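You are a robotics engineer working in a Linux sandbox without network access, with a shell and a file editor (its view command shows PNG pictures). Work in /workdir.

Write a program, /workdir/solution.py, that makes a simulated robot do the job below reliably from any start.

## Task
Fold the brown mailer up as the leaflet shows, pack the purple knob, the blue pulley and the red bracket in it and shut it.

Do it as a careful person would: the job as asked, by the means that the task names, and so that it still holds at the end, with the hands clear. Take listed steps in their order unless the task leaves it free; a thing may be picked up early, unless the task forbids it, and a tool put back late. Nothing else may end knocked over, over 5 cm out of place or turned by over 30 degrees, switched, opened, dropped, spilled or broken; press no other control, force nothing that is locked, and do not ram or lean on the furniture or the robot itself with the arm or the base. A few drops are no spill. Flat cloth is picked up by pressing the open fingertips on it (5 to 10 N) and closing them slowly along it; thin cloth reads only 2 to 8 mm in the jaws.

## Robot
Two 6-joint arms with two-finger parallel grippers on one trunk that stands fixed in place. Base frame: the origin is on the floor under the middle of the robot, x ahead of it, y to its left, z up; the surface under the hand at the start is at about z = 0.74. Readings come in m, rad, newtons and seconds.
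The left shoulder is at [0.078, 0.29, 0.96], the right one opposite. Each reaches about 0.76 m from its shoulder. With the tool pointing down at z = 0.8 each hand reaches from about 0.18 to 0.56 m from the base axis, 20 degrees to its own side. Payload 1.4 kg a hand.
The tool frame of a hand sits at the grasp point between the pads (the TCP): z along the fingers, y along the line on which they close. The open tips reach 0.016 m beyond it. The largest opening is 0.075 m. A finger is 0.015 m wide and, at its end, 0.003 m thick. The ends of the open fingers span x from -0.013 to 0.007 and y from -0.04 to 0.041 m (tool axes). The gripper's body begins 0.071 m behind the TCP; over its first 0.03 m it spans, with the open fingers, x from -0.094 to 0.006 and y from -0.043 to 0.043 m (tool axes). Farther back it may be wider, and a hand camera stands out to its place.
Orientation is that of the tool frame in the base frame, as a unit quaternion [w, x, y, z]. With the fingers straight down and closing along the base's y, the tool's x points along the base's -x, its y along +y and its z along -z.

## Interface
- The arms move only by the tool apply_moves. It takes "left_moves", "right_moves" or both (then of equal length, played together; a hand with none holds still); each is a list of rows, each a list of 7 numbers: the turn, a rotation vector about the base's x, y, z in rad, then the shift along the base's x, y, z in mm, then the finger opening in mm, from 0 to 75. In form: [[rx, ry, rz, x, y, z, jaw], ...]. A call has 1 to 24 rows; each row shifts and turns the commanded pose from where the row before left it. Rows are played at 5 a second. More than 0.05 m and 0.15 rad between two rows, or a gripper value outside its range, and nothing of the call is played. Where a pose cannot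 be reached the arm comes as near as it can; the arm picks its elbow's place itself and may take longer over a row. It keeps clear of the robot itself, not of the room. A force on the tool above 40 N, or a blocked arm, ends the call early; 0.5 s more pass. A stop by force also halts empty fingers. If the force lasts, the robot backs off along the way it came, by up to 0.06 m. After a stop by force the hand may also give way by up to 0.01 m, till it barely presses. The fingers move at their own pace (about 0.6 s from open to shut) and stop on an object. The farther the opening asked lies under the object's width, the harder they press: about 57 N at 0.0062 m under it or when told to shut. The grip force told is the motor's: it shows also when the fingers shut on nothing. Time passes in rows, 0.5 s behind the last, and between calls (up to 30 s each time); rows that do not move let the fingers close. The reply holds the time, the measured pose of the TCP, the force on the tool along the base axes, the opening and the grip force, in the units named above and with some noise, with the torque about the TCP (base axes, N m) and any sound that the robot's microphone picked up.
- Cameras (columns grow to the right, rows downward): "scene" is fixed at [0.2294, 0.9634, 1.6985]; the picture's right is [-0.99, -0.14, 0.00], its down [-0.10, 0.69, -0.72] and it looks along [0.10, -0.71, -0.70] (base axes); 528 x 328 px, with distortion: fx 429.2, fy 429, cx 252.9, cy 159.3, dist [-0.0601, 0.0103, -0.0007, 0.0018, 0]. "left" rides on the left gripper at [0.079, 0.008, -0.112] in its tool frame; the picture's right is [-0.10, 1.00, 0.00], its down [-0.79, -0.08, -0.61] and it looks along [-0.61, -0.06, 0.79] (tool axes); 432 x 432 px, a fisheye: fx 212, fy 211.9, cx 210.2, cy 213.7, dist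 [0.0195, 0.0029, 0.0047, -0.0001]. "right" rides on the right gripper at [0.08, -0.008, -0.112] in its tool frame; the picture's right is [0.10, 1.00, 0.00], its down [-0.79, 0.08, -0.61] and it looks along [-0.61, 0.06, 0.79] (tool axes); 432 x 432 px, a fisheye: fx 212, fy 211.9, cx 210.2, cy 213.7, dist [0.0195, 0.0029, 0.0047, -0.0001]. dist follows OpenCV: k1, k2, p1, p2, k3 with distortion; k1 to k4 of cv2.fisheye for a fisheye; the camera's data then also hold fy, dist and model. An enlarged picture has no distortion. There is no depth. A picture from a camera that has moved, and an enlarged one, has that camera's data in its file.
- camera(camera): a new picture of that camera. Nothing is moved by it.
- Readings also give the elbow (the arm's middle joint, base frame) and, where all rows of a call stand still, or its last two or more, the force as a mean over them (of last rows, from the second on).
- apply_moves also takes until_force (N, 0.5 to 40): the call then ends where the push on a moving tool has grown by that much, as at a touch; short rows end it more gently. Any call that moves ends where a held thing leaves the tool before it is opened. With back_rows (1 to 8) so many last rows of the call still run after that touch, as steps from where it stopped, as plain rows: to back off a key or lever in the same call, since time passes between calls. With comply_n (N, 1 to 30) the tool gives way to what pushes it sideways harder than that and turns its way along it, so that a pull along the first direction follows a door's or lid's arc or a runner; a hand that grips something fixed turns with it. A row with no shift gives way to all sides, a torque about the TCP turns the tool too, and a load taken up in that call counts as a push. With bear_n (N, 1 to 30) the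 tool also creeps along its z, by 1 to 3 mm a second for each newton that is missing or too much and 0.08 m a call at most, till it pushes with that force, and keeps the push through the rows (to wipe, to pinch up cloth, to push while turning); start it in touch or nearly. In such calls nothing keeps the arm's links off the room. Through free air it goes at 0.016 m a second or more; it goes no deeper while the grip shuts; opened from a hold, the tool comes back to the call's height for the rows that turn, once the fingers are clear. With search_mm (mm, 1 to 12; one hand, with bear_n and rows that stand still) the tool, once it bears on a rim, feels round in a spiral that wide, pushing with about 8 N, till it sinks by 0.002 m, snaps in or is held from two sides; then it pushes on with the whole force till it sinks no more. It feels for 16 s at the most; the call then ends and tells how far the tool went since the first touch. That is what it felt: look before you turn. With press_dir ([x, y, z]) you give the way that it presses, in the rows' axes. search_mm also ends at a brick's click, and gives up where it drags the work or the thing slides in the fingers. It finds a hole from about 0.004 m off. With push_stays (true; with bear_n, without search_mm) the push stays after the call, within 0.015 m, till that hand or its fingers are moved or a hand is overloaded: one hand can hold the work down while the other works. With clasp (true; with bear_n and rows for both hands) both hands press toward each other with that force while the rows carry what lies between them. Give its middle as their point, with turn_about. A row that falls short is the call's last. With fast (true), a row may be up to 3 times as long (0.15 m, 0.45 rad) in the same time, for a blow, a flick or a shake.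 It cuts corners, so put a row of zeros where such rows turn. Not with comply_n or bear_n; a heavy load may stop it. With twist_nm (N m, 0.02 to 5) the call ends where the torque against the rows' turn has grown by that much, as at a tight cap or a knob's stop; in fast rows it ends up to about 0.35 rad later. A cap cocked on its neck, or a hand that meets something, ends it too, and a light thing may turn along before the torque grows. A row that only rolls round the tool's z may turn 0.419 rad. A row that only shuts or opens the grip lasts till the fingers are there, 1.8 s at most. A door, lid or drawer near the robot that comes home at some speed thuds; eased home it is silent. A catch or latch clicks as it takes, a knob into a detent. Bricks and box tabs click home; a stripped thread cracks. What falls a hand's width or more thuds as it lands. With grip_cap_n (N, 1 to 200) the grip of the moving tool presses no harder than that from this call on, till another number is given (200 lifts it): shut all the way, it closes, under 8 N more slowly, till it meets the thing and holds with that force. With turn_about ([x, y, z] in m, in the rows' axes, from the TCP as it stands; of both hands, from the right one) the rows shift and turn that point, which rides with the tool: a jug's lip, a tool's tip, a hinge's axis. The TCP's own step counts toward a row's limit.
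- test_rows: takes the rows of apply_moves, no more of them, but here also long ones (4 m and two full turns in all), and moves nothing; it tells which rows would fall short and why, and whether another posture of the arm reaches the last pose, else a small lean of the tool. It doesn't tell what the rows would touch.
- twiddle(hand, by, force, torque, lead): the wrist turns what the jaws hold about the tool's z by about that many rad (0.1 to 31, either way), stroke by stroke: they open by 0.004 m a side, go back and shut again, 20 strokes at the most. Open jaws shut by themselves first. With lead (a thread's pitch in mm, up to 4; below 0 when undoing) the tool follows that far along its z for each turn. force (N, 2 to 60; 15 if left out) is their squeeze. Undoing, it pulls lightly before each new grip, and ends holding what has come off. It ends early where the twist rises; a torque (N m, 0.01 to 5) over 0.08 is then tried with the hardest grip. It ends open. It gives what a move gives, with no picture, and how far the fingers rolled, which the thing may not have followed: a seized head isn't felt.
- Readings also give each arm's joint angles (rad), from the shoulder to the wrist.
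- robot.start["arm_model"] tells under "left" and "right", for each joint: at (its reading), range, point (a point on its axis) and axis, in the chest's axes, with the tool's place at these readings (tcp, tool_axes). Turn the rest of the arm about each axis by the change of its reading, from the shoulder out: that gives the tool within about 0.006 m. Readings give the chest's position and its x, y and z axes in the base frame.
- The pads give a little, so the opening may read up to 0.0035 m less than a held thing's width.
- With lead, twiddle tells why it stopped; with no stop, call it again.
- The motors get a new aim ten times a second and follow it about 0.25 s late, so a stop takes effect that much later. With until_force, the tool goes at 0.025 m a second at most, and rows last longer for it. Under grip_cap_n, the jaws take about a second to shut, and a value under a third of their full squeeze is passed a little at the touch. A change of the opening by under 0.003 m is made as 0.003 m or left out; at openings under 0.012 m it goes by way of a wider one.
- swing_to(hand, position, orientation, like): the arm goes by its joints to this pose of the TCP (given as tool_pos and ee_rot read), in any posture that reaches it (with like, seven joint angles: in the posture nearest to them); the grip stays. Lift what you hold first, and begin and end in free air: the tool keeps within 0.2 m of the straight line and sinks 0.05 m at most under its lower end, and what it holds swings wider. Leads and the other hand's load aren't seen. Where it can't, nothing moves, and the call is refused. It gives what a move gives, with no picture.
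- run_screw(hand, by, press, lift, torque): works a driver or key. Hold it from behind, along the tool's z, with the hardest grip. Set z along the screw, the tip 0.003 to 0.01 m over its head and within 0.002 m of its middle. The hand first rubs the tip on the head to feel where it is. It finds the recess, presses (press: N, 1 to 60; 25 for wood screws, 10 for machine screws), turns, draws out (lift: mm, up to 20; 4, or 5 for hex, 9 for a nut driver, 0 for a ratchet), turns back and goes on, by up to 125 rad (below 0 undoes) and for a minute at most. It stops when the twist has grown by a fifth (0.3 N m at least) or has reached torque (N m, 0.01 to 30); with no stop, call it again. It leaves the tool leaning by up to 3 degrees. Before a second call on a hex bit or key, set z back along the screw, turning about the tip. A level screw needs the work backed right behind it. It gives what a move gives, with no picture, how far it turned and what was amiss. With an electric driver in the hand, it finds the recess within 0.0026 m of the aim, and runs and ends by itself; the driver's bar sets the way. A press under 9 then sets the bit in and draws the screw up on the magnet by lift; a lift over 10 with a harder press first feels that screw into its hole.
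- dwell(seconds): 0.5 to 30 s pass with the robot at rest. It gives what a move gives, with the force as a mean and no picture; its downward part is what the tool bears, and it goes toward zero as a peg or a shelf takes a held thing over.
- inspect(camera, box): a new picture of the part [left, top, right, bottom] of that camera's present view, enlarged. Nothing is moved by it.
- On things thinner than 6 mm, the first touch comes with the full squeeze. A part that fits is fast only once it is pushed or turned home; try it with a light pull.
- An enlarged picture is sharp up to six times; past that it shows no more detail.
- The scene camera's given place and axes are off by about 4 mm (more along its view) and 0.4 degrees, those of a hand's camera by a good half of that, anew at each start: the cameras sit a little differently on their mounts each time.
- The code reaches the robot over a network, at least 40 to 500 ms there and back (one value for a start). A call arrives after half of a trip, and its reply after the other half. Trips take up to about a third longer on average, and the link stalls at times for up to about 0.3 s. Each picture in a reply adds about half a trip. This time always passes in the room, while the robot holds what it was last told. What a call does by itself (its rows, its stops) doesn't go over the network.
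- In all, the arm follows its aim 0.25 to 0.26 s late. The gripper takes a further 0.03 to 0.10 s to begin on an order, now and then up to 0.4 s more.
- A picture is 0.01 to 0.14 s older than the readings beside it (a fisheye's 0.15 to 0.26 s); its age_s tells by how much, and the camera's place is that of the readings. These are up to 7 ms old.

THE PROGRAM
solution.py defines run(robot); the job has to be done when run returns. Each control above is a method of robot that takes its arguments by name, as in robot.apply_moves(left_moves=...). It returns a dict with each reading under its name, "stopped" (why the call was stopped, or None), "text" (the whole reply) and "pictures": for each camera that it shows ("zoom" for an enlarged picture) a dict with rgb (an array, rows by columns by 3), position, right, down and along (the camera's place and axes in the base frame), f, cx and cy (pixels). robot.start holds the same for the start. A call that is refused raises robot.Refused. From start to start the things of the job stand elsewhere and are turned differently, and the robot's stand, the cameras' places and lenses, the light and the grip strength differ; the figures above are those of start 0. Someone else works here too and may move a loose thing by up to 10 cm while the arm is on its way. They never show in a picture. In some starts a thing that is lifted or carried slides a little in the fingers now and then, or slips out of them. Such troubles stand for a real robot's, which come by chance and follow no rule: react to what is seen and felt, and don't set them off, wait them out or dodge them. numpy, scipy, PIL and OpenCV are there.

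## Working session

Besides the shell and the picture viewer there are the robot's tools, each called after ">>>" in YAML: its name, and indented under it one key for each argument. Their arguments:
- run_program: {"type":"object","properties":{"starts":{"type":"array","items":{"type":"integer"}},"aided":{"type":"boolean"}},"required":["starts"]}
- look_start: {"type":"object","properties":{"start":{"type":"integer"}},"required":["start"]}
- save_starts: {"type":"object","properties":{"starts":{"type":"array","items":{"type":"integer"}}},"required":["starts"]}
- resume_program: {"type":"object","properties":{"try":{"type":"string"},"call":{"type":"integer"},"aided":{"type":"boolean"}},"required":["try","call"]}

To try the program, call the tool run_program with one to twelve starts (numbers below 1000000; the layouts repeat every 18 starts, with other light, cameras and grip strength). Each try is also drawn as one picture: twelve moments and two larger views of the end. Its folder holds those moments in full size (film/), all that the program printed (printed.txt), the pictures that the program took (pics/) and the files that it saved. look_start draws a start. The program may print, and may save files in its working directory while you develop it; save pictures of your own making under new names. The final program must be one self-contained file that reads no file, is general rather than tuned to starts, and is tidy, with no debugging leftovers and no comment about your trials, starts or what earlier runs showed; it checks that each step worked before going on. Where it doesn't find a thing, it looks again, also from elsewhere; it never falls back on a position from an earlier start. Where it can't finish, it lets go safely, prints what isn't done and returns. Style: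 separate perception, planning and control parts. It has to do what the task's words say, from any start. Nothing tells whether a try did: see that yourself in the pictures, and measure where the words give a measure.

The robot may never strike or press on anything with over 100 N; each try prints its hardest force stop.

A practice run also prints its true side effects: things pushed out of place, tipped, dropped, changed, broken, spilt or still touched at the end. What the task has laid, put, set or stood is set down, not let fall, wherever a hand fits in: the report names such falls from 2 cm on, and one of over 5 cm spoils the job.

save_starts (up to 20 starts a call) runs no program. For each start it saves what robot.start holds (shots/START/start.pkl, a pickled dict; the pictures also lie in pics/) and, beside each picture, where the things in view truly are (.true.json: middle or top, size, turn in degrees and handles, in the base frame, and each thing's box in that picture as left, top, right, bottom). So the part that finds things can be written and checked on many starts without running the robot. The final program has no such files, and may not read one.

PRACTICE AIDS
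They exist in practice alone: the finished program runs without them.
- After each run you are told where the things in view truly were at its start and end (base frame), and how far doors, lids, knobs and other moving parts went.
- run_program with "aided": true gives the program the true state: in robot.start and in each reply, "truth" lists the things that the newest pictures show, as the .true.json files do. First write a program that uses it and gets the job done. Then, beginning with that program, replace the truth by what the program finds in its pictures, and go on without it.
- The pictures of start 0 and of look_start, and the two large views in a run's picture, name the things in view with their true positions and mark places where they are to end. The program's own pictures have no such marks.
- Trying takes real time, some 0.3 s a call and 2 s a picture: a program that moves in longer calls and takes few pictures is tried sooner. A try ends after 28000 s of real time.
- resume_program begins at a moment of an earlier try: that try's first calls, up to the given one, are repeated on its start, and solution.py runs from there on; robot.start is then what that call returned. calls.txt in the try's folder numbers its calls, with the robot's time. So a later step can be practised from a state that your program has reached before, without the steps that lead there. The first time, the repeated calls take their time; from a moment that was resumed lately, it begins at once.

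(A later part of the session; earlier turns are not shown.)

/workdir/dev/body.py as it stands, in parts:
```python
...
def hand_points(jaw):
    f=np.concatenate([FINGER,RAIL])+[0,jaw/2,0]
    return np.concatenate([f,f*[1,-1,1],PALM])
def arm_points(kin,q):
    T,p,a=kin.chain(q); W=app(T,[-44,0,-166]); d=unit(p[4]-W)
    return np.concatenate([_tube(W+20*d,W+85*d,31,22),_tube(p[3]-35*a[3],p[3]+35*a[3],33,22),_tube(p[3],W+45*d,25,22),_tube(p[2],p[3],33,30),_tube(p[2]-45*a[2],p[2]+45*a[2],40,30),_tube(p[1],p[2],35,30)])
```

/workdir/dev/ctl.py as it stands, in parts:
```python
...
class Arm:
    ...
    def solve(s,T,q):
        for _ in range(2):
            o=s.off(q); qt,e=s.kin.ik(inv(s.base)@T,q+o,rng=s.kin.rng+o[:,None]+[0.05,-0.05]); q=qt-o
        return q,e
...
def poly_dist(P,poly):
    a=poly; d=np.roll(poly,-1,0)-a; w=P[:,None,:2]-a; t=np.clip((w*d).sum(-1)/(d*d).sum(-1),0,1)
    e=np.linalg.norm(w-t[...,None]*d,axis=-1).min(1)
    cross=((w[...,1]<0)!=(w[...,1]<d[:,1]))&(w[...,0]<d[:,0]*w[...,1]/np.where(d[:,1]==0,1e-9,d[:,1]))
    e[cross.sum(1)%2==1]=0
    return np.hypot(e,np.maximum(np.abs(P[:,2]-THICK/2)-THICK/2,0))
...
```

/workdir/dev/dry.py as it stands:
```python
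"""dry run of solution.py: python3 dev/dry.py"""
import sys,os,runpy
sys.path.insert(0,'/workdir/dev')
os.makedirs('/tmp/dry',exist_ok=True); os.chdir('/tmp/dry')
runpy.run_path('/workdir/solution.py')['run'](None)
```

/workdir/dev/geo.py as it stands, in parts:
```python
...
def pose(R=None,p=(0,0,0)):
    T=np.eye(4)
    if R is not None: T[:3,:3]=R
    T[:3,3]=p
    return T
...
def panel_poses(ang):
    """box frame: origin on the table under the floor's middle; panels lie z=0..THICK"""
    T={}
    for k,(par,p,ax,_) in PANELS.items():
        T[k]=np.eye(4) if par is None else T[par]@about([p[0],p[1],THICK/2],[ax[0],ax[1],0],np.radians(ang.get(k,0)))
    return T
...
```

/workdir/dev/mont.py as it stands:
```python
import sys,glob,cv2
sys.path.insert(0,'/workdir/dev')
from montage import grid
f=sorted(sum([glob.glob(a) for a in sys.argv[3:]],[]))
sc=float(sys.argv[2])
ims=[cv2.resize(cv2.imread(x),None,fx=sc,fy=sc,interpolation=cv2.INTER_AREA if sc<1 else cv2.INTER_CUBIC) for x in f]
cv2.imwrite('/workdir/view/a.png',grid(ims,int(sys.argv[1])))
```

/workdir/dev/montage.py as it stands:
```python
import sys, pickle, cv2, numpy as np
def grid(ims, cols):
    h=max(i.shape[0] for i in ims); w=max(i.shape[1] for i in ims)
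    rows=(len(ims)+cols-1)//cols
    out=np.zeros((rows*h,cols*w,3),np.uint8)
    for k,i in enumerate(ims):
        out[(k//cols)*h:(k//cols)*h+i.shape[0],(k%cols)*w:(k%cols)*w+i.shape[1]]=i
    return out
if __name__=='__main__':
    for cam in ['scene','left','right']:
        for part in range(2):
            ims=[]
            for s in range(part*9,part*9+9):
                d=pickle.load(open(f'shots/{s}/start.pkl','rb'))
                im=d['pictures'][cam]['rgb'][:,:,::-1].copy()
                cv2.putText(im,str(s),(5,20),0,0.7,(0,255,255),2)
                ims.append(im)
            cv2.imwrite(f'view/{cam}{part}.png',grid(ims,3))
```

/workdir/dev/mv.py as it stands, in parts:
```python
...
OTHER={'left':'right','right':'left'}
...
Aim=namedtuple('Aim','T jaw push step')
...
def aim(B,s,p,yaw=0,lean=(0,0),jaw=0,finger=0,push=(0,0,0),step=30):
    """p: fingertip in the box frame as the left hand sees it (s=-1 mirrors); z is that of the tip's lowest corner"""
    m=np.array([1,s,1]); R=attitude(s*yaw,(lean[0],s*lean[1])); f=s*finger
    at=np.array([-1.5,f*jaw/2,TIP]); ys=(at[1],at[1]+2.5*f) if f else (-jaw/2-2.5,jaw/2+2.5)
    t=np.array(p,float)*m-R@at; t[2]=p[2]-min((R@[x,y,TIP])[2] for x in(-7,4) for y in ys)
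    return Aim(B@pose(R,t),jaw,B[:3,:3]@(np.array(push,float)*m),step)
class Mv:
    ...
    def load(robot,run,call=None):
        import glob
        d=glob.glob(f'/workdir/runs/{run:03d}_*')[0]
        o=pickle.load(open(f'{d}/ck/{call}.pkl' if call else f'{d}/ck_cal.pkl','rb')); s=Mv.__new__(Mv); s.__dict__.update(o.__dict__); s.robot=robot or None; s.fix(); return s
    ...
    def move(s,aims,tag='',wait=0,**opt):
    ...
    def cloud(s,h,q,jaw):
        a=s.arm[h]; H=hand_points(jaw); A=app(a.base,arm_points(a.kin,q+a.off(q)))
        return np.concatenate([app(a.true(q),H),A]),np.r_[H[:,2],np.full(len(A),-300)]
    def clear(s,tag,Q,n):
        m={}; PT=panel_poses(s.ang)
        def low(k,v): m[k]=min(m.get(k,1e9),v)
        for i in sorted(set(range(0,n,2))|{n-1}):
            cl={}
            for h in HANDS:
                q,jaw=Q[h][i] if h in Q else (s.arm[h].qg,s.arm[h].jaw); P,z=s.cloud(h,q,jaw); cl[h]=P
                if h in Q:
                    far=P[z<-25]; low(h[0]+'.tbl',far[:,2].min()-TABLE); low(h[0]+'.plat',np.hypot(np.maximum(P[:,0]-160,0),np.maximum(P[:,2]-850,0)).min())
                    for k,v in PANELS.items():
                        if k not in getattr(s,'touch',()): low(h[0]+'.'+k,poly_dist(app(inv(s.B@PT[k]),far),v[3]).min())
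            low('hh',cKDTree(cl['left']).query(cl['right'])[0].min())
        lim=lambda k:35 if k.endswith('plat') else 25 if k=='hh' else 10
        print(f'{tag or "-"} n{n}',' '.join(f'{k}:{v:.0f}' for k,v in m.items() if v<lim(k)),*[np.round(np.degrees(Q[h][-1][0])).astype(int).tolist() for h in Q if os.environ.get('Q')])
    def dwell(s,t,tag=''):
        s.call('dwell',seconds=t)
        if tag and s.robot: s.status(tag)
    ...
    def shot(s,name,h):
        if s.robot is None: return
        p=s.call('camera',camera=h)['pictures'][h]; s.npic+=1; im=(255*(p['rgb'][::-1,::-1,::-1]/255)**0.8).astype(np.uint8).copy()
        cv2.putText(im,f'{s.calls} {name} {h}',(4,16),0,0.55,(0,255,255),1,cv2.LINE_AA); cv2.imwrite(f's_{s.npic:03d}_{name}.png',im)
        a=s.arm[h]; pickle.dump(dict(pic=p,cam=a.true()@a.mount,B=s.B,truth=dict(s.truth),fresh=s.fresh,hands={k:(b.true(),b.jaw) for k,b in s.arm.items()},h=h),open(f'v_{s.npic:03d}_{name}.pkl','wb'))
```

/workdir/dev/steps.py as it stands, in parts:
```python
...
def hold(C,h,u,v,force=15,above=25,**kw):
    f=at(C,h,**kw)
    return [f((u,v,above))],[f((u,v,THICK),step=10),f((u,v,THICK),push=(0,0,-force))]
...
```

View /workdir/view/a.png

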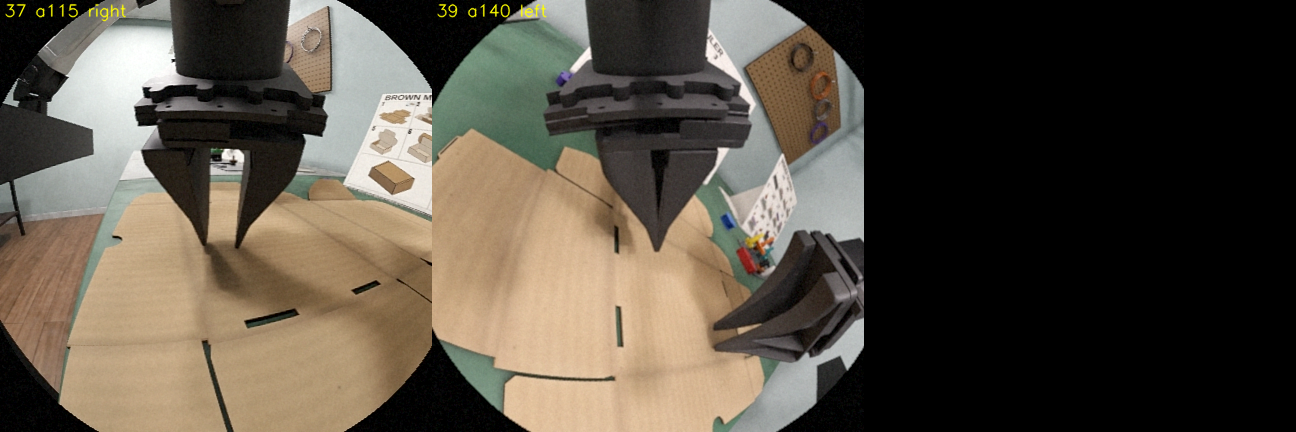

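```bash
cd /workdir
cat >> dev/steps.py <<'E'
MIR=np.diag([1,-1,1,1.])
def local(C,h,T): return C.B@(T if h=='left' else MIR@T@MIR)
def held(C,h,panel,G,jaw=0):
    return lambda step=10,push=(0,0,0),**ang:Aim(local(C,h,panel_poses(ang)[panel]@G),jaw,C.B[:3,:3]@(np.array(push,float)*[1,SIDE[h],1]),step)
def back_pinch(C,h='left',fore=-14,phi=35):
    o=OTHER[h]; C.touch=('wingL','lid','back','tuck','bearL')
    off,_=hold(C,o,165,10,force=18,yaw=0,lean=(-18,22),jaw=0); up,down=hold(C,o,0,-25,20,yaw=-20,lean=(-15,25),jaw=0)
    R=rx(-90)@ry(fore)@DOWN; G=pose(R,np.array([197,87+22,THICK/2])-R@[-1.5,0,TIP])
    T=panel_poses(dict(wingL=phi))['wingL']@G
    def fork(v,z,J=30,step=8): return Aim(local(C,h,pose(T[:3,:3],np.array([197,v,z])-T[:3,:3]@[-1.5,J/2,TIP])),J,np.zeros(3),step)
    g=held(C,h,'wingL',G)
    C.move({h:[fork(150,30,step=30),fork(142,6)],o:off+up+down},'ready')
    C.move({h:[fork(120,7),g(wingL=phi,step=5)._replace(jaw=8),g(wingL=phi)]},'pinch',wait=3)
    for th,la in ((20,0),(45,-5),(70,-25),(95,-50),(120,-75),(135,-90),(150,-105)):
        C.move({h:[g(wingL=phi,back=th,lid=la)]},f'th{th}')
    C.shot('over',o); C.dwell(3)
    C.move({h:[g(wingL=phi,back=th,lid=la) for th,la in((130,-85),(110,-68),(88,-50))]},'back')
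    T=g(wingL=phi,back=88,lid=-50); C.move({h:[T._replace(jaw=25),T._replace(jaw=25),T._replace(jaw=25,T=T.T@pose(None,[0,0,-45]))]},'free'); C.shot('free',h)
E
cat > solution.py <<'E'
import sys; sys.path.insert(0,'/workdir/dev')
from steps import *
def run(robot):
    C=Mv.load(robot,22,30); back_pinch(C)
E
Q=1 python3 dev/dry.py
```

```text
ready n16  [5, 71, 59, 25, 36, 14] [38, 42, 106, 10, 81, 30]
pinch n9  [8, 70, 61, 19, 37, 19]
th20 n5  [8, 53, 92, -14, 38, 19]
th45 n6  [8, 42, 116, -46, 38, 19]
th70 n4  [8, 36, 126, -56, 38, 18]
th95 n3  [8, 33, 132, -59, 38, 19]
th120 n3  [8, 32, 138, -64, 38, 19]
th135 n2  [8, 33, 141, -68, 39, 19]
th150 n2  [8, 35, 143, -72, 39, 19]
back n8  [8, 34, 125, -45, 38, 19]
free n7  [2, 28, 130, -40, 33, 14]
```

>>> resume_program:
  try: "022_start13"
  call: 30
  aided: true

```text
start 13: the program ran to its end; ended at 68 s after 14 calls; force stops 0; side effects: mailer is still touched; picture: runs/025_start13/film.png
truly, at the start (base frame, m): brown mailer middle [0.369, -0.002, 0.741], turned -97.0 degrees; purple knob middle [0.638, 0.151, 0.75], turned -125.0 degrees; brown mailer inside top [0.373, -0.003, 0.743], turned -97.0 degrees; blue pulley middle [0.572, -0.274, 0.75], turned 41.0 degrees; red bracket middle [0.464, -0.272, 0.75], turned 70.0 degrees; brown mailer left front ear middle [0.296, 0.13, 0.741], turned to -0.0 degrees (shut 90.0, open 0.0); brown mailer front wall middle [0.28, 0.009, 0.741], turned to 0.0 degrees (shut 90.0, open 0.0); bearing plate middle [0.37, -0.47, 0.744], turned -90.0 degrees; brown mailer left outer wall middle [0.385, 0.124, 0.741], turned to 0.0 degrees (shut 90.0, open 0.0); brown mailer left wall top middle [0.389, 0.157, 0.741], turned to 0.0 degrees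 (shut 90.0, open 0.0); brown mailer left inner wall middle [0.393, 0.188, 0.741], turned to 0.0 degrees (shut 90.0, open 0.0); spacer tube middle [0.456, -0.502, 0.763], turned -90.0 degrees; spacer tube middle [0.456, -0.45, 0.763], turned -90.0 degrees; brown mailer left back ear middle [0.473, 0.108, 0.741], turned to 0.0 degrees (shut 90.0, open 0.0); brown mailer right front ear middle [0.266, -0.113, 0.741], turned to -0.0 degrees (shut 90.0, open 0.0); brown mailer back wall middle [0.459, -0.013, 0.741], turned to -0.0 degrees (shut 90.0, open 0.0)
truly, at the end (base frame, m): brown mailer middle [0.367, 0.006, 0.741], turned -93.0 degrees; purple knob middle [0.638, 0.151, 0.75], turned -125.0 degrees; brown mailer inside top [0.371, 0.006, 0.743], turned -93.0 degrees; blue pulley middle [0.572, -0.274, 0.75], turned 41.0 degrees; red bracket middle [0.464, -0.272, 0.75], turned 70.0 degrees; brown mailer front wall middle [0.277, 0.011, 0.742], turned to 0.0 degrees (shut 90.0, open 0.0); brown mailer back wall middle [0.454, 0.002, 0.756], turned to 29.1 degrees (shut 90.0, open 0.0); brown mailer left lid wing middle [0.534, 0.105, 0.806], turned to 22.4 degrees (shut 90.0, open 0.0); brown mailer left outer wall middle [0.374, 0.133, 0.742], turned to 0.0 degrees (shut 90.0, open 0.0); brown mailer left back ear middle [0.459, 0.124, 0.755], turned to 0.0 degrees (shut 90.0, open 0.0); brown mailer left front ear middle [0.284, 0.133, 0.742], turned to 0.0 degrees (shut 90.0, open 0.0); brown mailer left wall top middle [0.375, 0.166, 0.742], turned to -0.0 degrees (shut 90.0, open 0.0); brown mailer right outer wall middle [0.361, -0.121, 0.742], turned to 0.0 degrees (shut 90.0, open 0.0); brown mailer right front ear middle [0.272, -0.111, 0.742],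 turned to 0.0 degrees (shut 90.0, open 0.0); brown mailer right back ear middle [0.447, -0.12, 0.755], turned to 0.0 degrees (shut 90.0, open 0.0); brown mailer left inner wall middle [0.377, 0.198, 0.742], turned to -0.0 degrees (shut 90.0, open 0.0)
truly, parts that move: brown mailer left front ear turns from 90 (shut) to 0 (open) degrees: -0 at the start, -0 to -0 on the way, 0 at the end; brown mailer front wall turns from 90 (shut) to 0 (open) degrees: 0 at the start, 0 to 0 on the way, 0 at the end; brown mailer left outer wall turns from 90 (shut) to 0 (open) degrees: 0 at the start, 0 to 0 on the way, 0 at the end; brown mailer left wall top turns from 90 (shut) to 0 (open) degrees: 0 at the start, 0 to 0 on the way, -0 at the end; brown mailer left inner wall turns from 90 (shut) to 0 (open) degrees: 0 at the start, 0 to 0 on the way, -0 at the end; brown mailer left back ear turns from 90 (shut) to 0 (open) degrees: 0 at the start, 0 to 0 on the way, 0 at the end; brown mailer right front ear turns from 90 (shut) to 0 (open) degrees: -0 at the start, -0 to -0 on the way, 0 at the end; brown mailer back wall turns from 90 (shut) to 0 (open) degrees: -0 at the start, -0 to 67.2 on the way, 29.1 at the end
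```

```bash
cd /workdir; R=$(ls -d runs/*|tail -1); cat $R/log.txt; python3 dev/mont.py 3 1 "$R/s_*.png"
```

```text
[31 t46] ready l:e(0,1,-1) F(6,1,-1) r:e(-1,-5,-2) F(-3,-6,28) wingL=22 box(-1,-1,0) 
[32 t48] pinch l:e(-4,-1,1) F(2,2,0) w2.2 wingL=33 box(-1,-0,0) 
[33 t50] th20 l:e(-2,-0,-6) F(6,0,-3) w2.2 back=12 lid=8 wingL=35 box(0,0,0) 
[34 t52] th45 l:e(1,2,-7) F(5,-0,-6) w2.2 back=34 lid=6 box(-0,1,0) 
[35 t54] th70 l:e(8,6,-7) F(8,-1,-7) r(2,-1,3) w2.2 back=50 lid=-4 wingL=38 box(1,3,1) 
[36 t55] th95 l:e(17,10,-2) F(8,-2,-9) r(3,-3,5) w2.2 back=60 lid=-11 box(-1,6,3) 
[37 t56] th120 l:e(27,13,9) F(8,-2,-6) r(3,-7,5) w2.2 back=64 box(-2,8,4) 
[38 t58] th135 l:e(33,13,19) F(8,-0,-0) r(3,-9,5) w2.2 back=67 box(-3,8,4) 
[39 t59] th150 l:e(38,13,32) F(6,-1,3) r(3,-12,5) w2.2 lid=-8 box(-3,8,4) 
[42 t65] back l:e(14,15,-9) F(-2,1,-2) r(3,-2,5) w2.2 back=50 box(-3,8,4) 
[43 t68] free l:e(-3,-1,-1) F(3,-1,-3) back=29 wingL=22 box(-3,8,4) 
```

View /workdir/view/a.png

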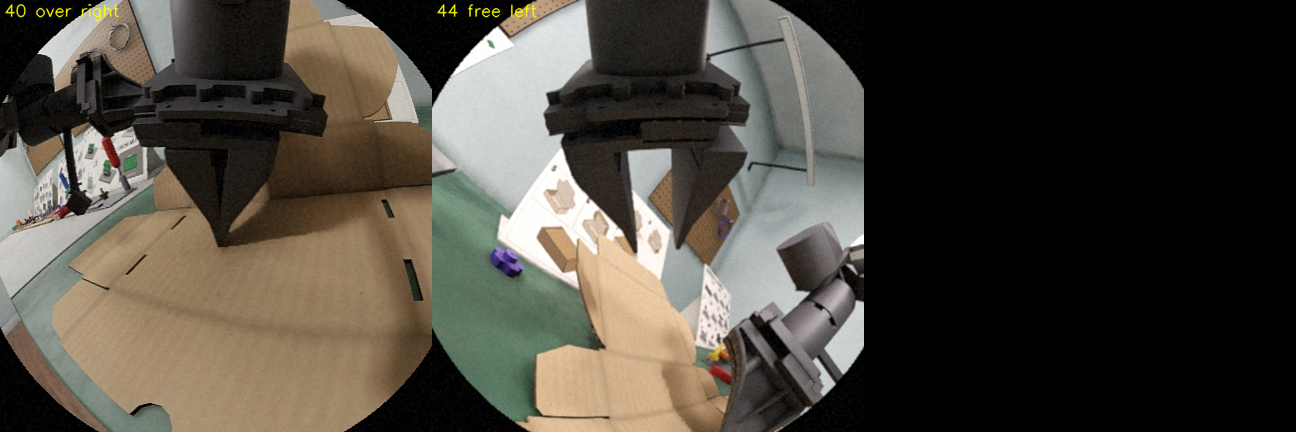

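```bash
cd /workdir
cat > dev/opt.py <<'E'
from steps import *
from scipy.optimize import differential_evolution as de
def sdist(P,poly):
    return poly_dist(P,poly)
def clearance(C,h,A,angs,skip=(),near=-12,ik=True):
    a=C.arm[h]; H=hand_points(A.jaw); H=H[H[:,2]<near]; P=app(A.T,H); m={}
    if ik:
        q,e=a.solve(A.T,a.kin.ik(A.T,np.radians([30*(1),30,90,30,80,0]))[0]); m['ik']=30-10*e[1]-10*e[0]
        W=app(a.base,arm_points(a.kin,q+a.off(q))); P=np.concatenate([P,W[::2]]); m['q']=np.round(np.degrees(q)).astype(int).tolist()
    hb=np.r_[H[:,2],np.full(len(P)-len(H),-300)]
    m['tbl']=(P[hb<-45,2].min()-TABLE); m['plat']=np.hypot(np.maximum(P[:,0]-160,0),np.maximum(P[:,2]-850,0)).min()-20
    for ang in angs:
        PT=panel_poses(ang)
        for k,v in PANELS.items():
            if k in skip or np.allclose(PT[k],np.eye(4)): continue
            L=app(inv(C.B@PT[k]),P); L=L[np.abs(L[:,2])<40]
            if len(L): m[k]=min(m.get(k,40),poly_dist(L,v[3]).min())
    return m
def worst(m): return min(v for k,v in m.items() if k!='q')
def show(m,lim=25): return ' '.join(f'{k}:{v}' if k=='q' else f'{k}:{v:.0f}' for k,v in m.items() if k=='q' or v<lim)
def search(fn,bounds,n=400,seed=0):
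    r=np.random.default_rng(seed); b=np.array(bounds,float); X=r.uniform(b[:,0],b[:,1],(n,len(b))); S=np.array([fn(x) for x in X])
    for it in range(4):
        top=X[np.argsort(-S)[:8]]; Y=np.clip(np.repeat(top,12,0)+r.normal(size=(96,len(b)))*(b[:,1]-b[:,0])*0.07/(it+1),b[:,0],b[:,1])
        X=np.r_[X,Y]; S=np.r_[S,[fn(x) for x in Y]]
    i=np.argmax(S); return X[i],S[i]
def std():
    C=Mv.load(None,25,44); C.B=pose(None,[375,0,TABLE]); return C
E
cat > /tmp/o1.py <<'E'
import sys; sys.path.insert(0,'/workdir/dev')
from opt import *
C=std()
for top in (130,150):
  angs=[dict(back=t,lid=l) for t in np.arange(70,top+1,5) for l in (0,8)]
  for uv in ((-45,80),(-50,88),(-20,88),(-45,50)):
    A=lambda x:aim(C.B,-1,(*uv,THICK),x[0],x[1:3],0)
    x,s=search(lambda x:worst(clearance(C,'right',A(x),angs,ik=False)),[(-110,110),(-35,20),(0,60)],120)
    print(top,uv,np.round(x),round(s),show(clearance(C,'right',A(x),angs)),flush=True)
E
time python3 /tmp/o1.py
```

```text
130 (-45, 80) [ 26. -21.  53.] 4 q:[12, 46, 142, -41, 44, 58] tbl:4 plat:5 bearR:21 wingR:4
130 (-50, 88) [ 86. -35.   9.] 14 ik:-26 q:[34, 28, 154, -30, 97, 115] lid:14 tuck:15 wingR:14
130 (-20, 88) [ 30. -20.   2.] 0 q:[31, 31, 122, 15, 96, 64] lid:0 tuck:0 wingR:0 back:19 bearR:20
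130 (-45, 50) [ 30. -20.   2.] 0 q:[39, 32, 121, 17, 98, 71] plat:6 lid:0 tuck:0 wingR:0
150 (-45, 80) [ 30. -20.   2.] 0 q:[35, 29, 126, 14, 97, 67] plat:6 lid:0 tuck:0 wingR:0
150 (-50, 88) [ 30. -20.   2.] 0 q:[34, 28, 128, 13, 97, 66] plat:1 lid:0 tuck:0 wingR:0
150 (-20, 88) [ 30. -20.   2.] 0 q:[31, 31, 122, 15, 96, 64] lid:0 tuck:0 wingR:0 back:18 bearR:19
150 (-45, 50) [ 30. -20.   2.] 0 q:[39, 32, 121, 17, 98, 71] plat:6 lid:0 tuck:0 wingR:0
real	3m1.437s
user	3m0.834s
sys	0m0.052s
```

```bash
cd /workdir; cat > /tmp/o2.py <<'E'
import sys; sys.path.insert(0,'/workdir/dev')
from opt import *
C=std(); h='left'; a=C.arm[h]
for X,Y in ((375,0),(375,120),(375,-100),(270,0)):
 C.B=pose(None,[X,Y,TABLE])
 for fore,phi in ((25,10),(40,0),(15,20),(40,20)):
  R=rx(-90)@ry(fore)@DOWN; G=pose(R,np.array([197,87+22,THICK/2])-R@[-1.5,0,TIP]); q=np.radians([8,50,90,-14,38,19.]); out=[]
  for th in range(30,156,5):
    T=held(C,h,'wingL',G)(wingL=phi,back=th).T; q,e=a.solve(T,q); P,z=C.cloud(h,q,0)
    if th in(30,45,90,120,150): out.append(f"{th}:{np.round(np.degrees(q[2:])).astype(int).tolist()}e{e[1]:.0f}/{e[0]:.0f} t{P[:,2].min()-TABLE:.0f} p{np.hypot(np.maximum(P[:,0]-160,0),np.maximum(P[:,2]-850,0)).min():.0f}".replace(' ','',3))
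  print(X,Y,fore,phi,*out)
print(np.degrees(a.kin.rng))
E
time python3 /tmp/o2.py
```

```text
375 0 25 10 30:[26,76,22,-39]e9/12 t53 p79 45:[25,85,25,-56]e1/0 t72 p80 90:[126,-1,30,-54]e0/0 t96 p101 120:[164,-63,37,-55]e0/0 t57 p104 150:[172,-85,33,-88]e19/1 t31 p35
375 0 40 0 30:[23,79,28,-59]e30/15 t32 p79 45:[23,80,32,-69]e26/34 t66 p79 90:[106,33,41,-73]e0/0 t132 p98 120:[153,-20,52,-69]e0/0 t105 p109 150:[172,-55,59,-82]e18/1 t65 p42
375 0 15 20 30:[40,61,24,-27]e0/0 t64 p80 45:[78,30,25,-27]e0/0 t73 p84 90:[144,-45,31,-28]e0/0 t71 p102 120:[167,-85,34,-45]e8/0 t40 p81 150:[163,-85,10,-97]e26/1 t0 p37
375 0 40 20 30:[26,77,37,-35]e16/16 t69 p79 45:[26,82,40,-45]e10/19 t97 p80 90:[124,6,51,-44]e0/0 t132 p105 120:[167,-53,66,-45]e0/0 t76 p109 150:[172,-85,121,-44]e28/1 t50 p18
375 120 25 10 30:[7,85,29,-63]e28/32 t28 p78 45:[7,85,30,-77]e24/56 t54 p78 90:[110,46,25,-98]e0/0 t96 p97 120:[148,12,17,-115]e0/0 t57 p105 150:[172,-75,5,-115]e8/2 t-6 p0
375 120 40 0 30:[5,85,38,-76]e46/41 t40 p78 45:[5,85,40,-85]e40/73 t83 p79 90:[99,58,40,-102]e0/0 t132 p96 120:[147,14,35,-108]e0/0 t105 p109 150:[172,-25,30,-115]e16/1 t52 p42
375 120 15 20 30:[25,85,27,-48]e5/0 t64 p79 45:[55,73,25,-61]e0/0 t73 p81 90:[128,13,15,-75]e0/0 t71 p100 120:[158,-25,5,-94]e1/0 t25 p84 150:[172,-75,5,-115]e16/1 t-10 p0
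375 120 40 20 30:[5,85,44,-55]e31/33 t54 p79 45:[5,85,45,-63]e22/55 t87 p79 90:[120,28,42,-71]e0/0 t132 p104 120:[166,-25,36,-73]e0/0 t76 p105 150:[172,-79,5,-115]e13/1 t-13 p0
375 -100 25 10 30:[6,69,20,-20]e6/16 t50 p76 45:[5,77,24,-34]e1/0 t73 p79 90:[5,85,58,-24]e61/53 t124 p79 120:[5,85,118,-16]e81/96 t90 p78 150:[5,85,174,-9]e90/110 t-62 p0
375 -100 40 0 30:[19,76,22,-39]e19/47 t45 p79 45:[19,78,28,-50]e12/23 t71 p79 90:[102,20,46,-54]e0/0 t132 p95 120:[144,-30,67,-55]e0/0 t105 p106 150:[163,-85,94,-65]e6/0 t60 p14
375 -100 15 20 30:[50,33,26,-3]e0/0 t64 p80 45:[80,7,31,-4]e0/0 t73 p84 90:[138,-55,47,-16]e0/0 t71 p97 120:[158,-85,59,-36]e9/0 t42 p74 150:[162,-85,54,-68]e32/1 t29 p40
375 -100 40 20 30:[19,73,34,-22]e13/38 t69 p79 45:[19,75,39,-29]e4/13 t96 p79 90:[117,-2,61,-29]e0/0 t132 p100 120:[154,-55,85,-35]e0/0 t76 p104 150:[160,-85,113,-46]e17/0 t35 p16
270 0 25 10 30:[59,79,23,-58]e0/0 t54 p80 45:[87,54,24,-55]e0/0 t72 p85 90:[151,-10,32,-48]e0/0 t96 p108 120:[172,-21,39,-63]e14/1 t77 p51 150:[172,-45,5,-115]e37/2 t-18 p0
270 0 40 0 30:[50,85,30,-64]e13/0 t58 p80 45:[60,85,33,-75]e3/0 t82 p82 90:[133,23,43,-66]e0/0 t132 p110 120:[172,-14,63,-58]e0/0 t106 p49 150:[172,-48,149,-26]e25/1 t60 p0
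270 0 15 20 30:[94,32,24,-25]e0/0 t64 p85 45:[114,11,26,-24]e0/0 t73 p92 90:[168,-55,34,-24]e0/0 t71 p82 120:[172,-37,16,-72]e24/1 t41 p50 150:[172,-49,5,-115]e37/3 t-21 p0
270 0 40 20 30:[47,85,38,-47]e2/0 t72 p80 45:[78,62,40,-46]e0/0 t98 p86 90:[147,1,55,-36]e0/0 t132 p92 120:[172,-15,87,-33]e11/0 t105 p20 150:[172,-85,165,-15]e21/1 t15 p0
[[-148.  173.]
 [ -88.  118.]
 [   2.  175.]
 [ -88.   88.]
 [   2.  178.]
 [-118.  118.]]
real	0m3.183s
user	0m2.973s
sys	0m0.165s
```

```bash
cd /workdir; ls dev runs; wc -l dev/*.py
```

```text
dev:
__pycache__
body.py
cal1.py
cal2.py
ctl.py
dry.py
geo.py
grip.py
mont.py
montage.py
mv.py
opt.py
ov.py
pnp.py
rect0.py
steps.py
tri.py

runs:
002_start1
003_start1
004_start13
005_start13
006_start13
007_start13
008_start13
009_start13
010_start13
011_start13
012_start13
013_start13
014_start13
015_start13
016_start13
017_start13
018_start13
019_start13
020_start13
021_start13
022_start13
023_start13
024_start13
025_start13
   22 dev/body.py
   19 dev/cal1.py
   21 dev/cal2.py
  202 dev/ctl.py
    5 dev/dry.py
  141 dev/geo.py
   16 dev/grip.py
    7 dev/mont.py
   18 dev/montage.py
  144 dev/mv.py
   28 dev/opt.py
   18 dev/ov.py
   46 dev/pnp.py
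   20 dev/rect0.py
   57 dev/steps.py
   25 dev/tri.py
  789 total
```

```bash
cd /workdir; cat dev/geo.py dev/body.py
```

```text
import numpy as np, cv2
from scipy.spatial.transform import Rotation as Rot
np.set_printoptions(precision=3,suppress=True,linewidth=200)
TABLE=740.0
THICK=2.8
def rotv(v): return Rot.from_rotvec(np.asarray(v,float)).as_matrix()
def vec(R): return Rot.from_matrix(R).as_rotvec()
def rx(d): return rotv([np.radians(d),0,0])
def ry(d): return rotv([0,np.radians(d),0])
def rz(d): return rotv([0,0,np.radians(d)])
def pose(R=None,p=(0,0,0)):
    T=np.eye(4)
    if R is not None: T[:3,:3]=R
    T[:3,3]=p
    return T
def inv(T): return pose(T[:3,:3].T,-T[:3,:3].T@T[:3,3])
def app(T,P): return np.asarray(P,float)@T[:3,:3].T+T[:3,3]
def unit(v):
    v=np.asarray(v,float); return v/np.linalg.norm(v,axis=-1,keepdims=True)
def about(p,axis,ang):
    R=rotv(np.asarray(axis,float)*ang); p=np.asarray(p,float); return pose(R,p-R@p)
def quat(q): return Rot.from_quat([q[1],q[2],q[3],q[0]]).as_matrix()
def tool_read(r,h): return pose(quat(r[h+'_ee_rot']),1000*np.array(r[h+'_tool_pos']))

class Cam:
    def __init__(s,p):
        s.rgb=p['rgb']; s.f=np.array([p['f'],p.get('fy',p['f'])]); s.c=np.array([p['cx'],p['cy']])
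        s.model=p.get('model','pin'); s.dist=np.array(p.get('dist',[0]*5),float)
        R=np.stack([p['right'],p['down'],p['along']],1); u,_,v=np.linalg.svd(R)
        s.T=pose(u@v,1000*np.array(p['position']))
    def proj_cam(s,X):
        X=np.asarray(X,float); k=s.dist
        if s.model=='fisheye':
            r=np.maximum(np.hypot(X[...,0],X[...,1]),1e-9); t=np.arctan2(r,X[...,2]); t2=t*t
            d=t*(1+t2*(k[0]+t2*(k[1]+t2*(k[2]+t2*k[3]))))
            xy=X[...,:2]*(d/r)[...,None]
        else:
            xy=X[...,:2]/np.maximum(X[...,2:],1e-6)
            if s.model=='radial':
                x,y=xy[...,0],xy[...,1]; r2=x*x+y*y; g=1+r2*(k[0]+r2*(k[1]+r2*k[4]))
                xy=np.stack([x*g+2*k[2]*x*y+k[3]*(r2+2*x*x),y*g+k[2]*(r2+2*y*y)+2*k[3]*x*y],-1)
        return xy*s.f+s.c
    def proj(s,P,T=None): return s.proj_cam(app(inv(s.T if T is None else T),P))
    def rays(s,px):
        xy=(np.asarray(px,float)-s.c)/s.f; k=s.dist
        if s.model=='fisheye':
            d=np.maximum(np.linalg.norm(xy,axis=-1),1e-9); t=d.copy()
            for _ in range(8):
                t2=t*t; t=d/(1+t2*(k[0]+t2*(k[1]+t2*(k[2]+t2*k[3]))))
            return np.concatenate([xy*(np.sin(t)/d)[...,None],np.cos(t)[...,None]],-1)
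        g=xy.copy()
        for _ in range(6):
            X=np.concatenate([g,np.ones(g.shape[:-1]+(1,))],-1)
            g=g+xy-(s.proj_cam(X)-s.c)/s.f
        return unit(np.concatenate([g,np.ones(g.shape[:-1]+(1,))],-1))
    def on_plane(s,px,z,T=None):
        T=s.T if T is None else T
        d=s.rays(px)@T[:3,:3].T
        return T[:3,3]+d*((z-T[2,3])/d[...,2])[...,None]

# panels: name -> (parent, hinge point, hinge axis, outline)
def _panels():
    P={}
    notch=[(-120+10.5*np.sin(a),10.5*np.cos(a)) for a in np.linspace(0,np.pi,7)]
    P['floor']=(None,None,None,[(-61.5,-98.2),(61.5,-98.2),(61.5,98.2),(-61.5,98.2)])
    P['front']=('floor',(-61.5,0),(0,1),[(-61.5,-95.3),(-61.5,95.3),(-120,95.3)]+notch+[(-120,-95.3)])
    P['back']=('floor',(61.5,0),(0,-1),[(61.5,-95.3),(119.2,-95.3),(119.2,95.3),(61.5,95.3)])
    P['lid']=('back',(119,0),(0,-1),[(119.2,-87.3),(238.6,-87.3),(238.6,87.3),(119.2,87.3)])
    arc=[(269+22*np.sin(a),-60.7-22*np.cos(a)) for a in np.linspace(0,np.pi/2,5)]
    P['tuck']=('lid',(238.6,0),(0,-1),[(238.6,-82.7)]+arc+[(u,-v) for u,v in arc[::-1]]+[(238.6,82.7)])
    for n,s in (('L',1),('R',-1)):
        m=lambda pts:[(u,s*v) for u,v in (pts if s>0 else pts[::-1])]
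        ear=[(64.8,95),(117.3,95),(115.3,127.8),(101.7,152.5),(68.7,152.5),(64.8,148.5)]
        P['bear'+n]=('back',(0,s*95),(s,0),m(ear))
        P['fear'+n]=('front',(0,s*95),(s,0),m([(-u-0.3,v) for u,v in ear[::-1]]))
        P['outer'+n]=('floor',(0,s*98.3),(s,0),m([(-61.5,98.2),(61.5,98.2),(63,103.5),(63,156.4),(-63,156.4),(-63,103.5)]))
        P['top'+n]=('outer'+n,(0,s*156.4),(s,0),m([(-58.7,156.4),(58.7,156.4),(58.7,163),(-58.7,163)]))
        P['inner'+n]=('top'+n,(0,s*163),(s,0),m([(-58.7,163),(58.7,163),(56,219),(44,219),(42,222.3),(22.7,222.3),(21,219),(-21,219),(-22.7,222.3),(-42,222.3),(-44,219),(-56,219)]))
        P['wing'+n]=('lid',(0,s*87),(s,0),m([(122,87.3),(231.7,87.3),(215,136),(172.7,136),(157.7,128.5),(144.3,120),(134.3,112),(127.7,103.5),(123.7,95)]))
    return {k:(a,b,c,np.array(d,float)) for k,(a,b,c,d) in P.items()}
PANELS=_panels()
TRUE={'front':'front wall','back':'back wall','lid':'lid','tuck':'tuck flap'}
for n,w in (('L','left'),('R','right')):
    TRUE.update({'bear'+n:w+' back ear','fear'+n:w+' front ear','outer'+n:w+' outer wall','top'+n:w+' wall top','inner'+n:w+' inner wall','wing'+n:w+' lid wing'})
def panel_poses(ang):
    """box frame: origin on the table under the floor's middle; panels lie z=0..THICK"""
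    T={}
    for k,(par,p,ax,_) in PANELS.items():
        T[k]=np.eye(4) if par is None else T[par]@about([p[0],p[1],THICK/2],[ax[0],ax[1],0],np.radians(ang.get(k,0)))
    return T
def truth_box(things):
    for t in things:
        if t['name']=='brown mailer':
            yaw=(t['yaw']+90+90)%180-90
            return pose(rz(yaw),[1000*t['centre'][0],1000*t['centre'][1],TABLE])
def outline_samples(step=6):
    pts=[];nrm=[]
    polys=[p[3].astype('f4') for p in PANELS.values()]
    for k,(_,_,_,poly) in PANELS.items():
        for a,b in zip(poly,np.roll(poly,-1,0)):
            L=np.linalg.norm(b-a)
            if L<8: continue
            d=(b-a)/L; n=np.array([d[1],-d[0]]); m=max(1,int((L-4)/step))
            for t in (np.arange(m)+.5)/m:
                p=a+d*(2+t*(L-4))
                if all(cv2.pointPolygonTest(q,tuple(map(float,p+n*o)),False)<0 for q in polys for o in (2,5,9)):
                    pts.append([*p,THICK]);nrm.append([*n,0])
    return np.array(pts),np.array(nrm)

class Kin:
    def __init__(s,model,chest=(0,0,960)):
        idx=[0,1,3,4,5,6]; s.idx=idx
        s.q0=np.array(model['at'])[idx]; s.rng=np.array(model['range'])[idx]
        s.pt=1000*np.array(model['point'])[idx]+chest; s.ax=unit(np.array(model['axis'])[idx])
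        R=np.array(model['tool_axes']).T; u,_,v=np.linalg.svd(R)
        s.T0=pose(u@v,1000*np.array(model['tcp'])+chest)
    def chain(s,q):
        T=np.eye(4); pts=[];axs=[]
        for i in range(6):
            pts.append(app(T,s.pt[i])); axs.append(T[:3,:3]@s.ax[i])
            T=T@about(s.pt[i],s.ax[i],q[i]-s.q0[i])
        return T@s.T0,np.array(pts),np.array(axs)
    def fk(s,q): return s.chain(q)[0]
    def jac(s,q):
        T,p,a=s.chain(q)
        return T,np.concatenate([np.cross(a,T[:3,3]-p),a],1).T
    def ik(s,T,q=None,it=40,rng=None,at=(0,0,16.)):
        """nearest joints; at a limit the point `at` is kept and the turn gives way. Returns q, mm short, degrees short"""
        q=(s.q0 if q is None else np.array(q)).copy(); rng=s.rng if rng is None else rng; q=np.clip(q,*rng.T)
        W=np.array([1,1,1,25,25,25.]); goal=app(T,at)
        for _ in range(it):
            F,p,a=s.chain(q); tip=app(F,at); J=np.concatenate([np.cross(a,tip-p),a],1).T*W[:,None]
            e=np.r_[goal-tip,vec(T[:3,:3]@F[:3,:3].T)]*W; free=np.ones(6,bool)
            for _ in range(3):
                dq=np.zeros(6); A=J[:,free]; dq[free]=np.linalg.solve(A.T@A+2*np.eye(free.sum()),A.T@e)
                hit=((q<=rng[:,0]+1e-9)&(dq<0))|((q>=rng[:,1]-1e-9)&(dq>0))
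                if not hit.any(): break
                free&=~hit
            if np.abs(dq).max()<2e-5: break
            q=np.clip(q+dq*min(1,0.25/np.abs(dq).max()),*rng.T)
        return q,(np.linalg.norm(e[:3]),np.degrees(np.linalg.norm(e[3:])/25))
from geo import *
def _box(x,y,z,step=14):
    g=[np.linspace(a,b,max(2,int(np.ceil((b-a)/step))+1)) for a,b in (x,y,z)]
    P=np.stack(np.meshgrid(*g,indexing='ij'),-1); m=np.ones(P.shape[:3],bool); m[1:-1,1:-1,1:-1]=False
    return P[m]
def _tube(a,b,r,step=16):
    a,b=np.array(a,float),np.array(b,float); d=unit(b-a); e=unit(np.cross(d,[0.31,0.57,0.76])); f=np.cross(d,e)
    t=np.linspace(0,2*np.pi,max(6,int(2*np.pi*r/step)),endpoint=False); ring=r*(np.cos(t)[:,None]*e+np.sin(t)[:,None]*f)
    n=max(2,int(np.linalg.norm(b-a)/step)+2)
    return np.concatenate([(np.linspace(a,b,n)[:,None]+ring).reshape(-1,3),[a,b]])
def _finger():
    z=np.array([16,8,0,-10,-20,-30,-41,-47,-60.]); back=np.array([-7,-15,-23,-32,-42,-52,-70,-92,-92.]); th=np.array([2.5,4,5.5,9,13,18,22,24,24])
    return np.array([(x,y,zz) for zz,b,t in zip(z,back,th) for x in np.linspace(b,5,int((5-b)/10)+2) for y in (0,t)])
FINGER=_finger()
PALM=np.concatenate([_box((-96,8),(-45,45),(-96,-71)),_tube((-44,0,-96),(-44,0,-196),30),_box((-14,75),(-14,14),(-128,-116)),_box((66,98),(-24,24),(-138,-100))])
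RAIL=_box((-92,6),(-46,36),(-71,-61),20)
def hand_points(jaw):
    f=np.concatenate([FINGER,RAIL])+[0,jaw/2,0]
    return np.concatenate([f,f*[1,-1,1],PALM])
def arm_points(kin,q):
    T,p,a=kin.chain(q); W=app(T,[-44,0,-166]); d=unit(p[4]-W)
    return np.concatenate([_tube(W+20*d,W+85*d,31,22),_tube(p[3]-35*a[3],p[3]+35*a[3],33,22),_tube(p[3],W+45*d,25,22),_tube(p[2],p[3],33,30),_tube(p[2]-45*a[2],p[2]+45*a[2],40,30),_tube(p[1],p[2],35,30)])
```

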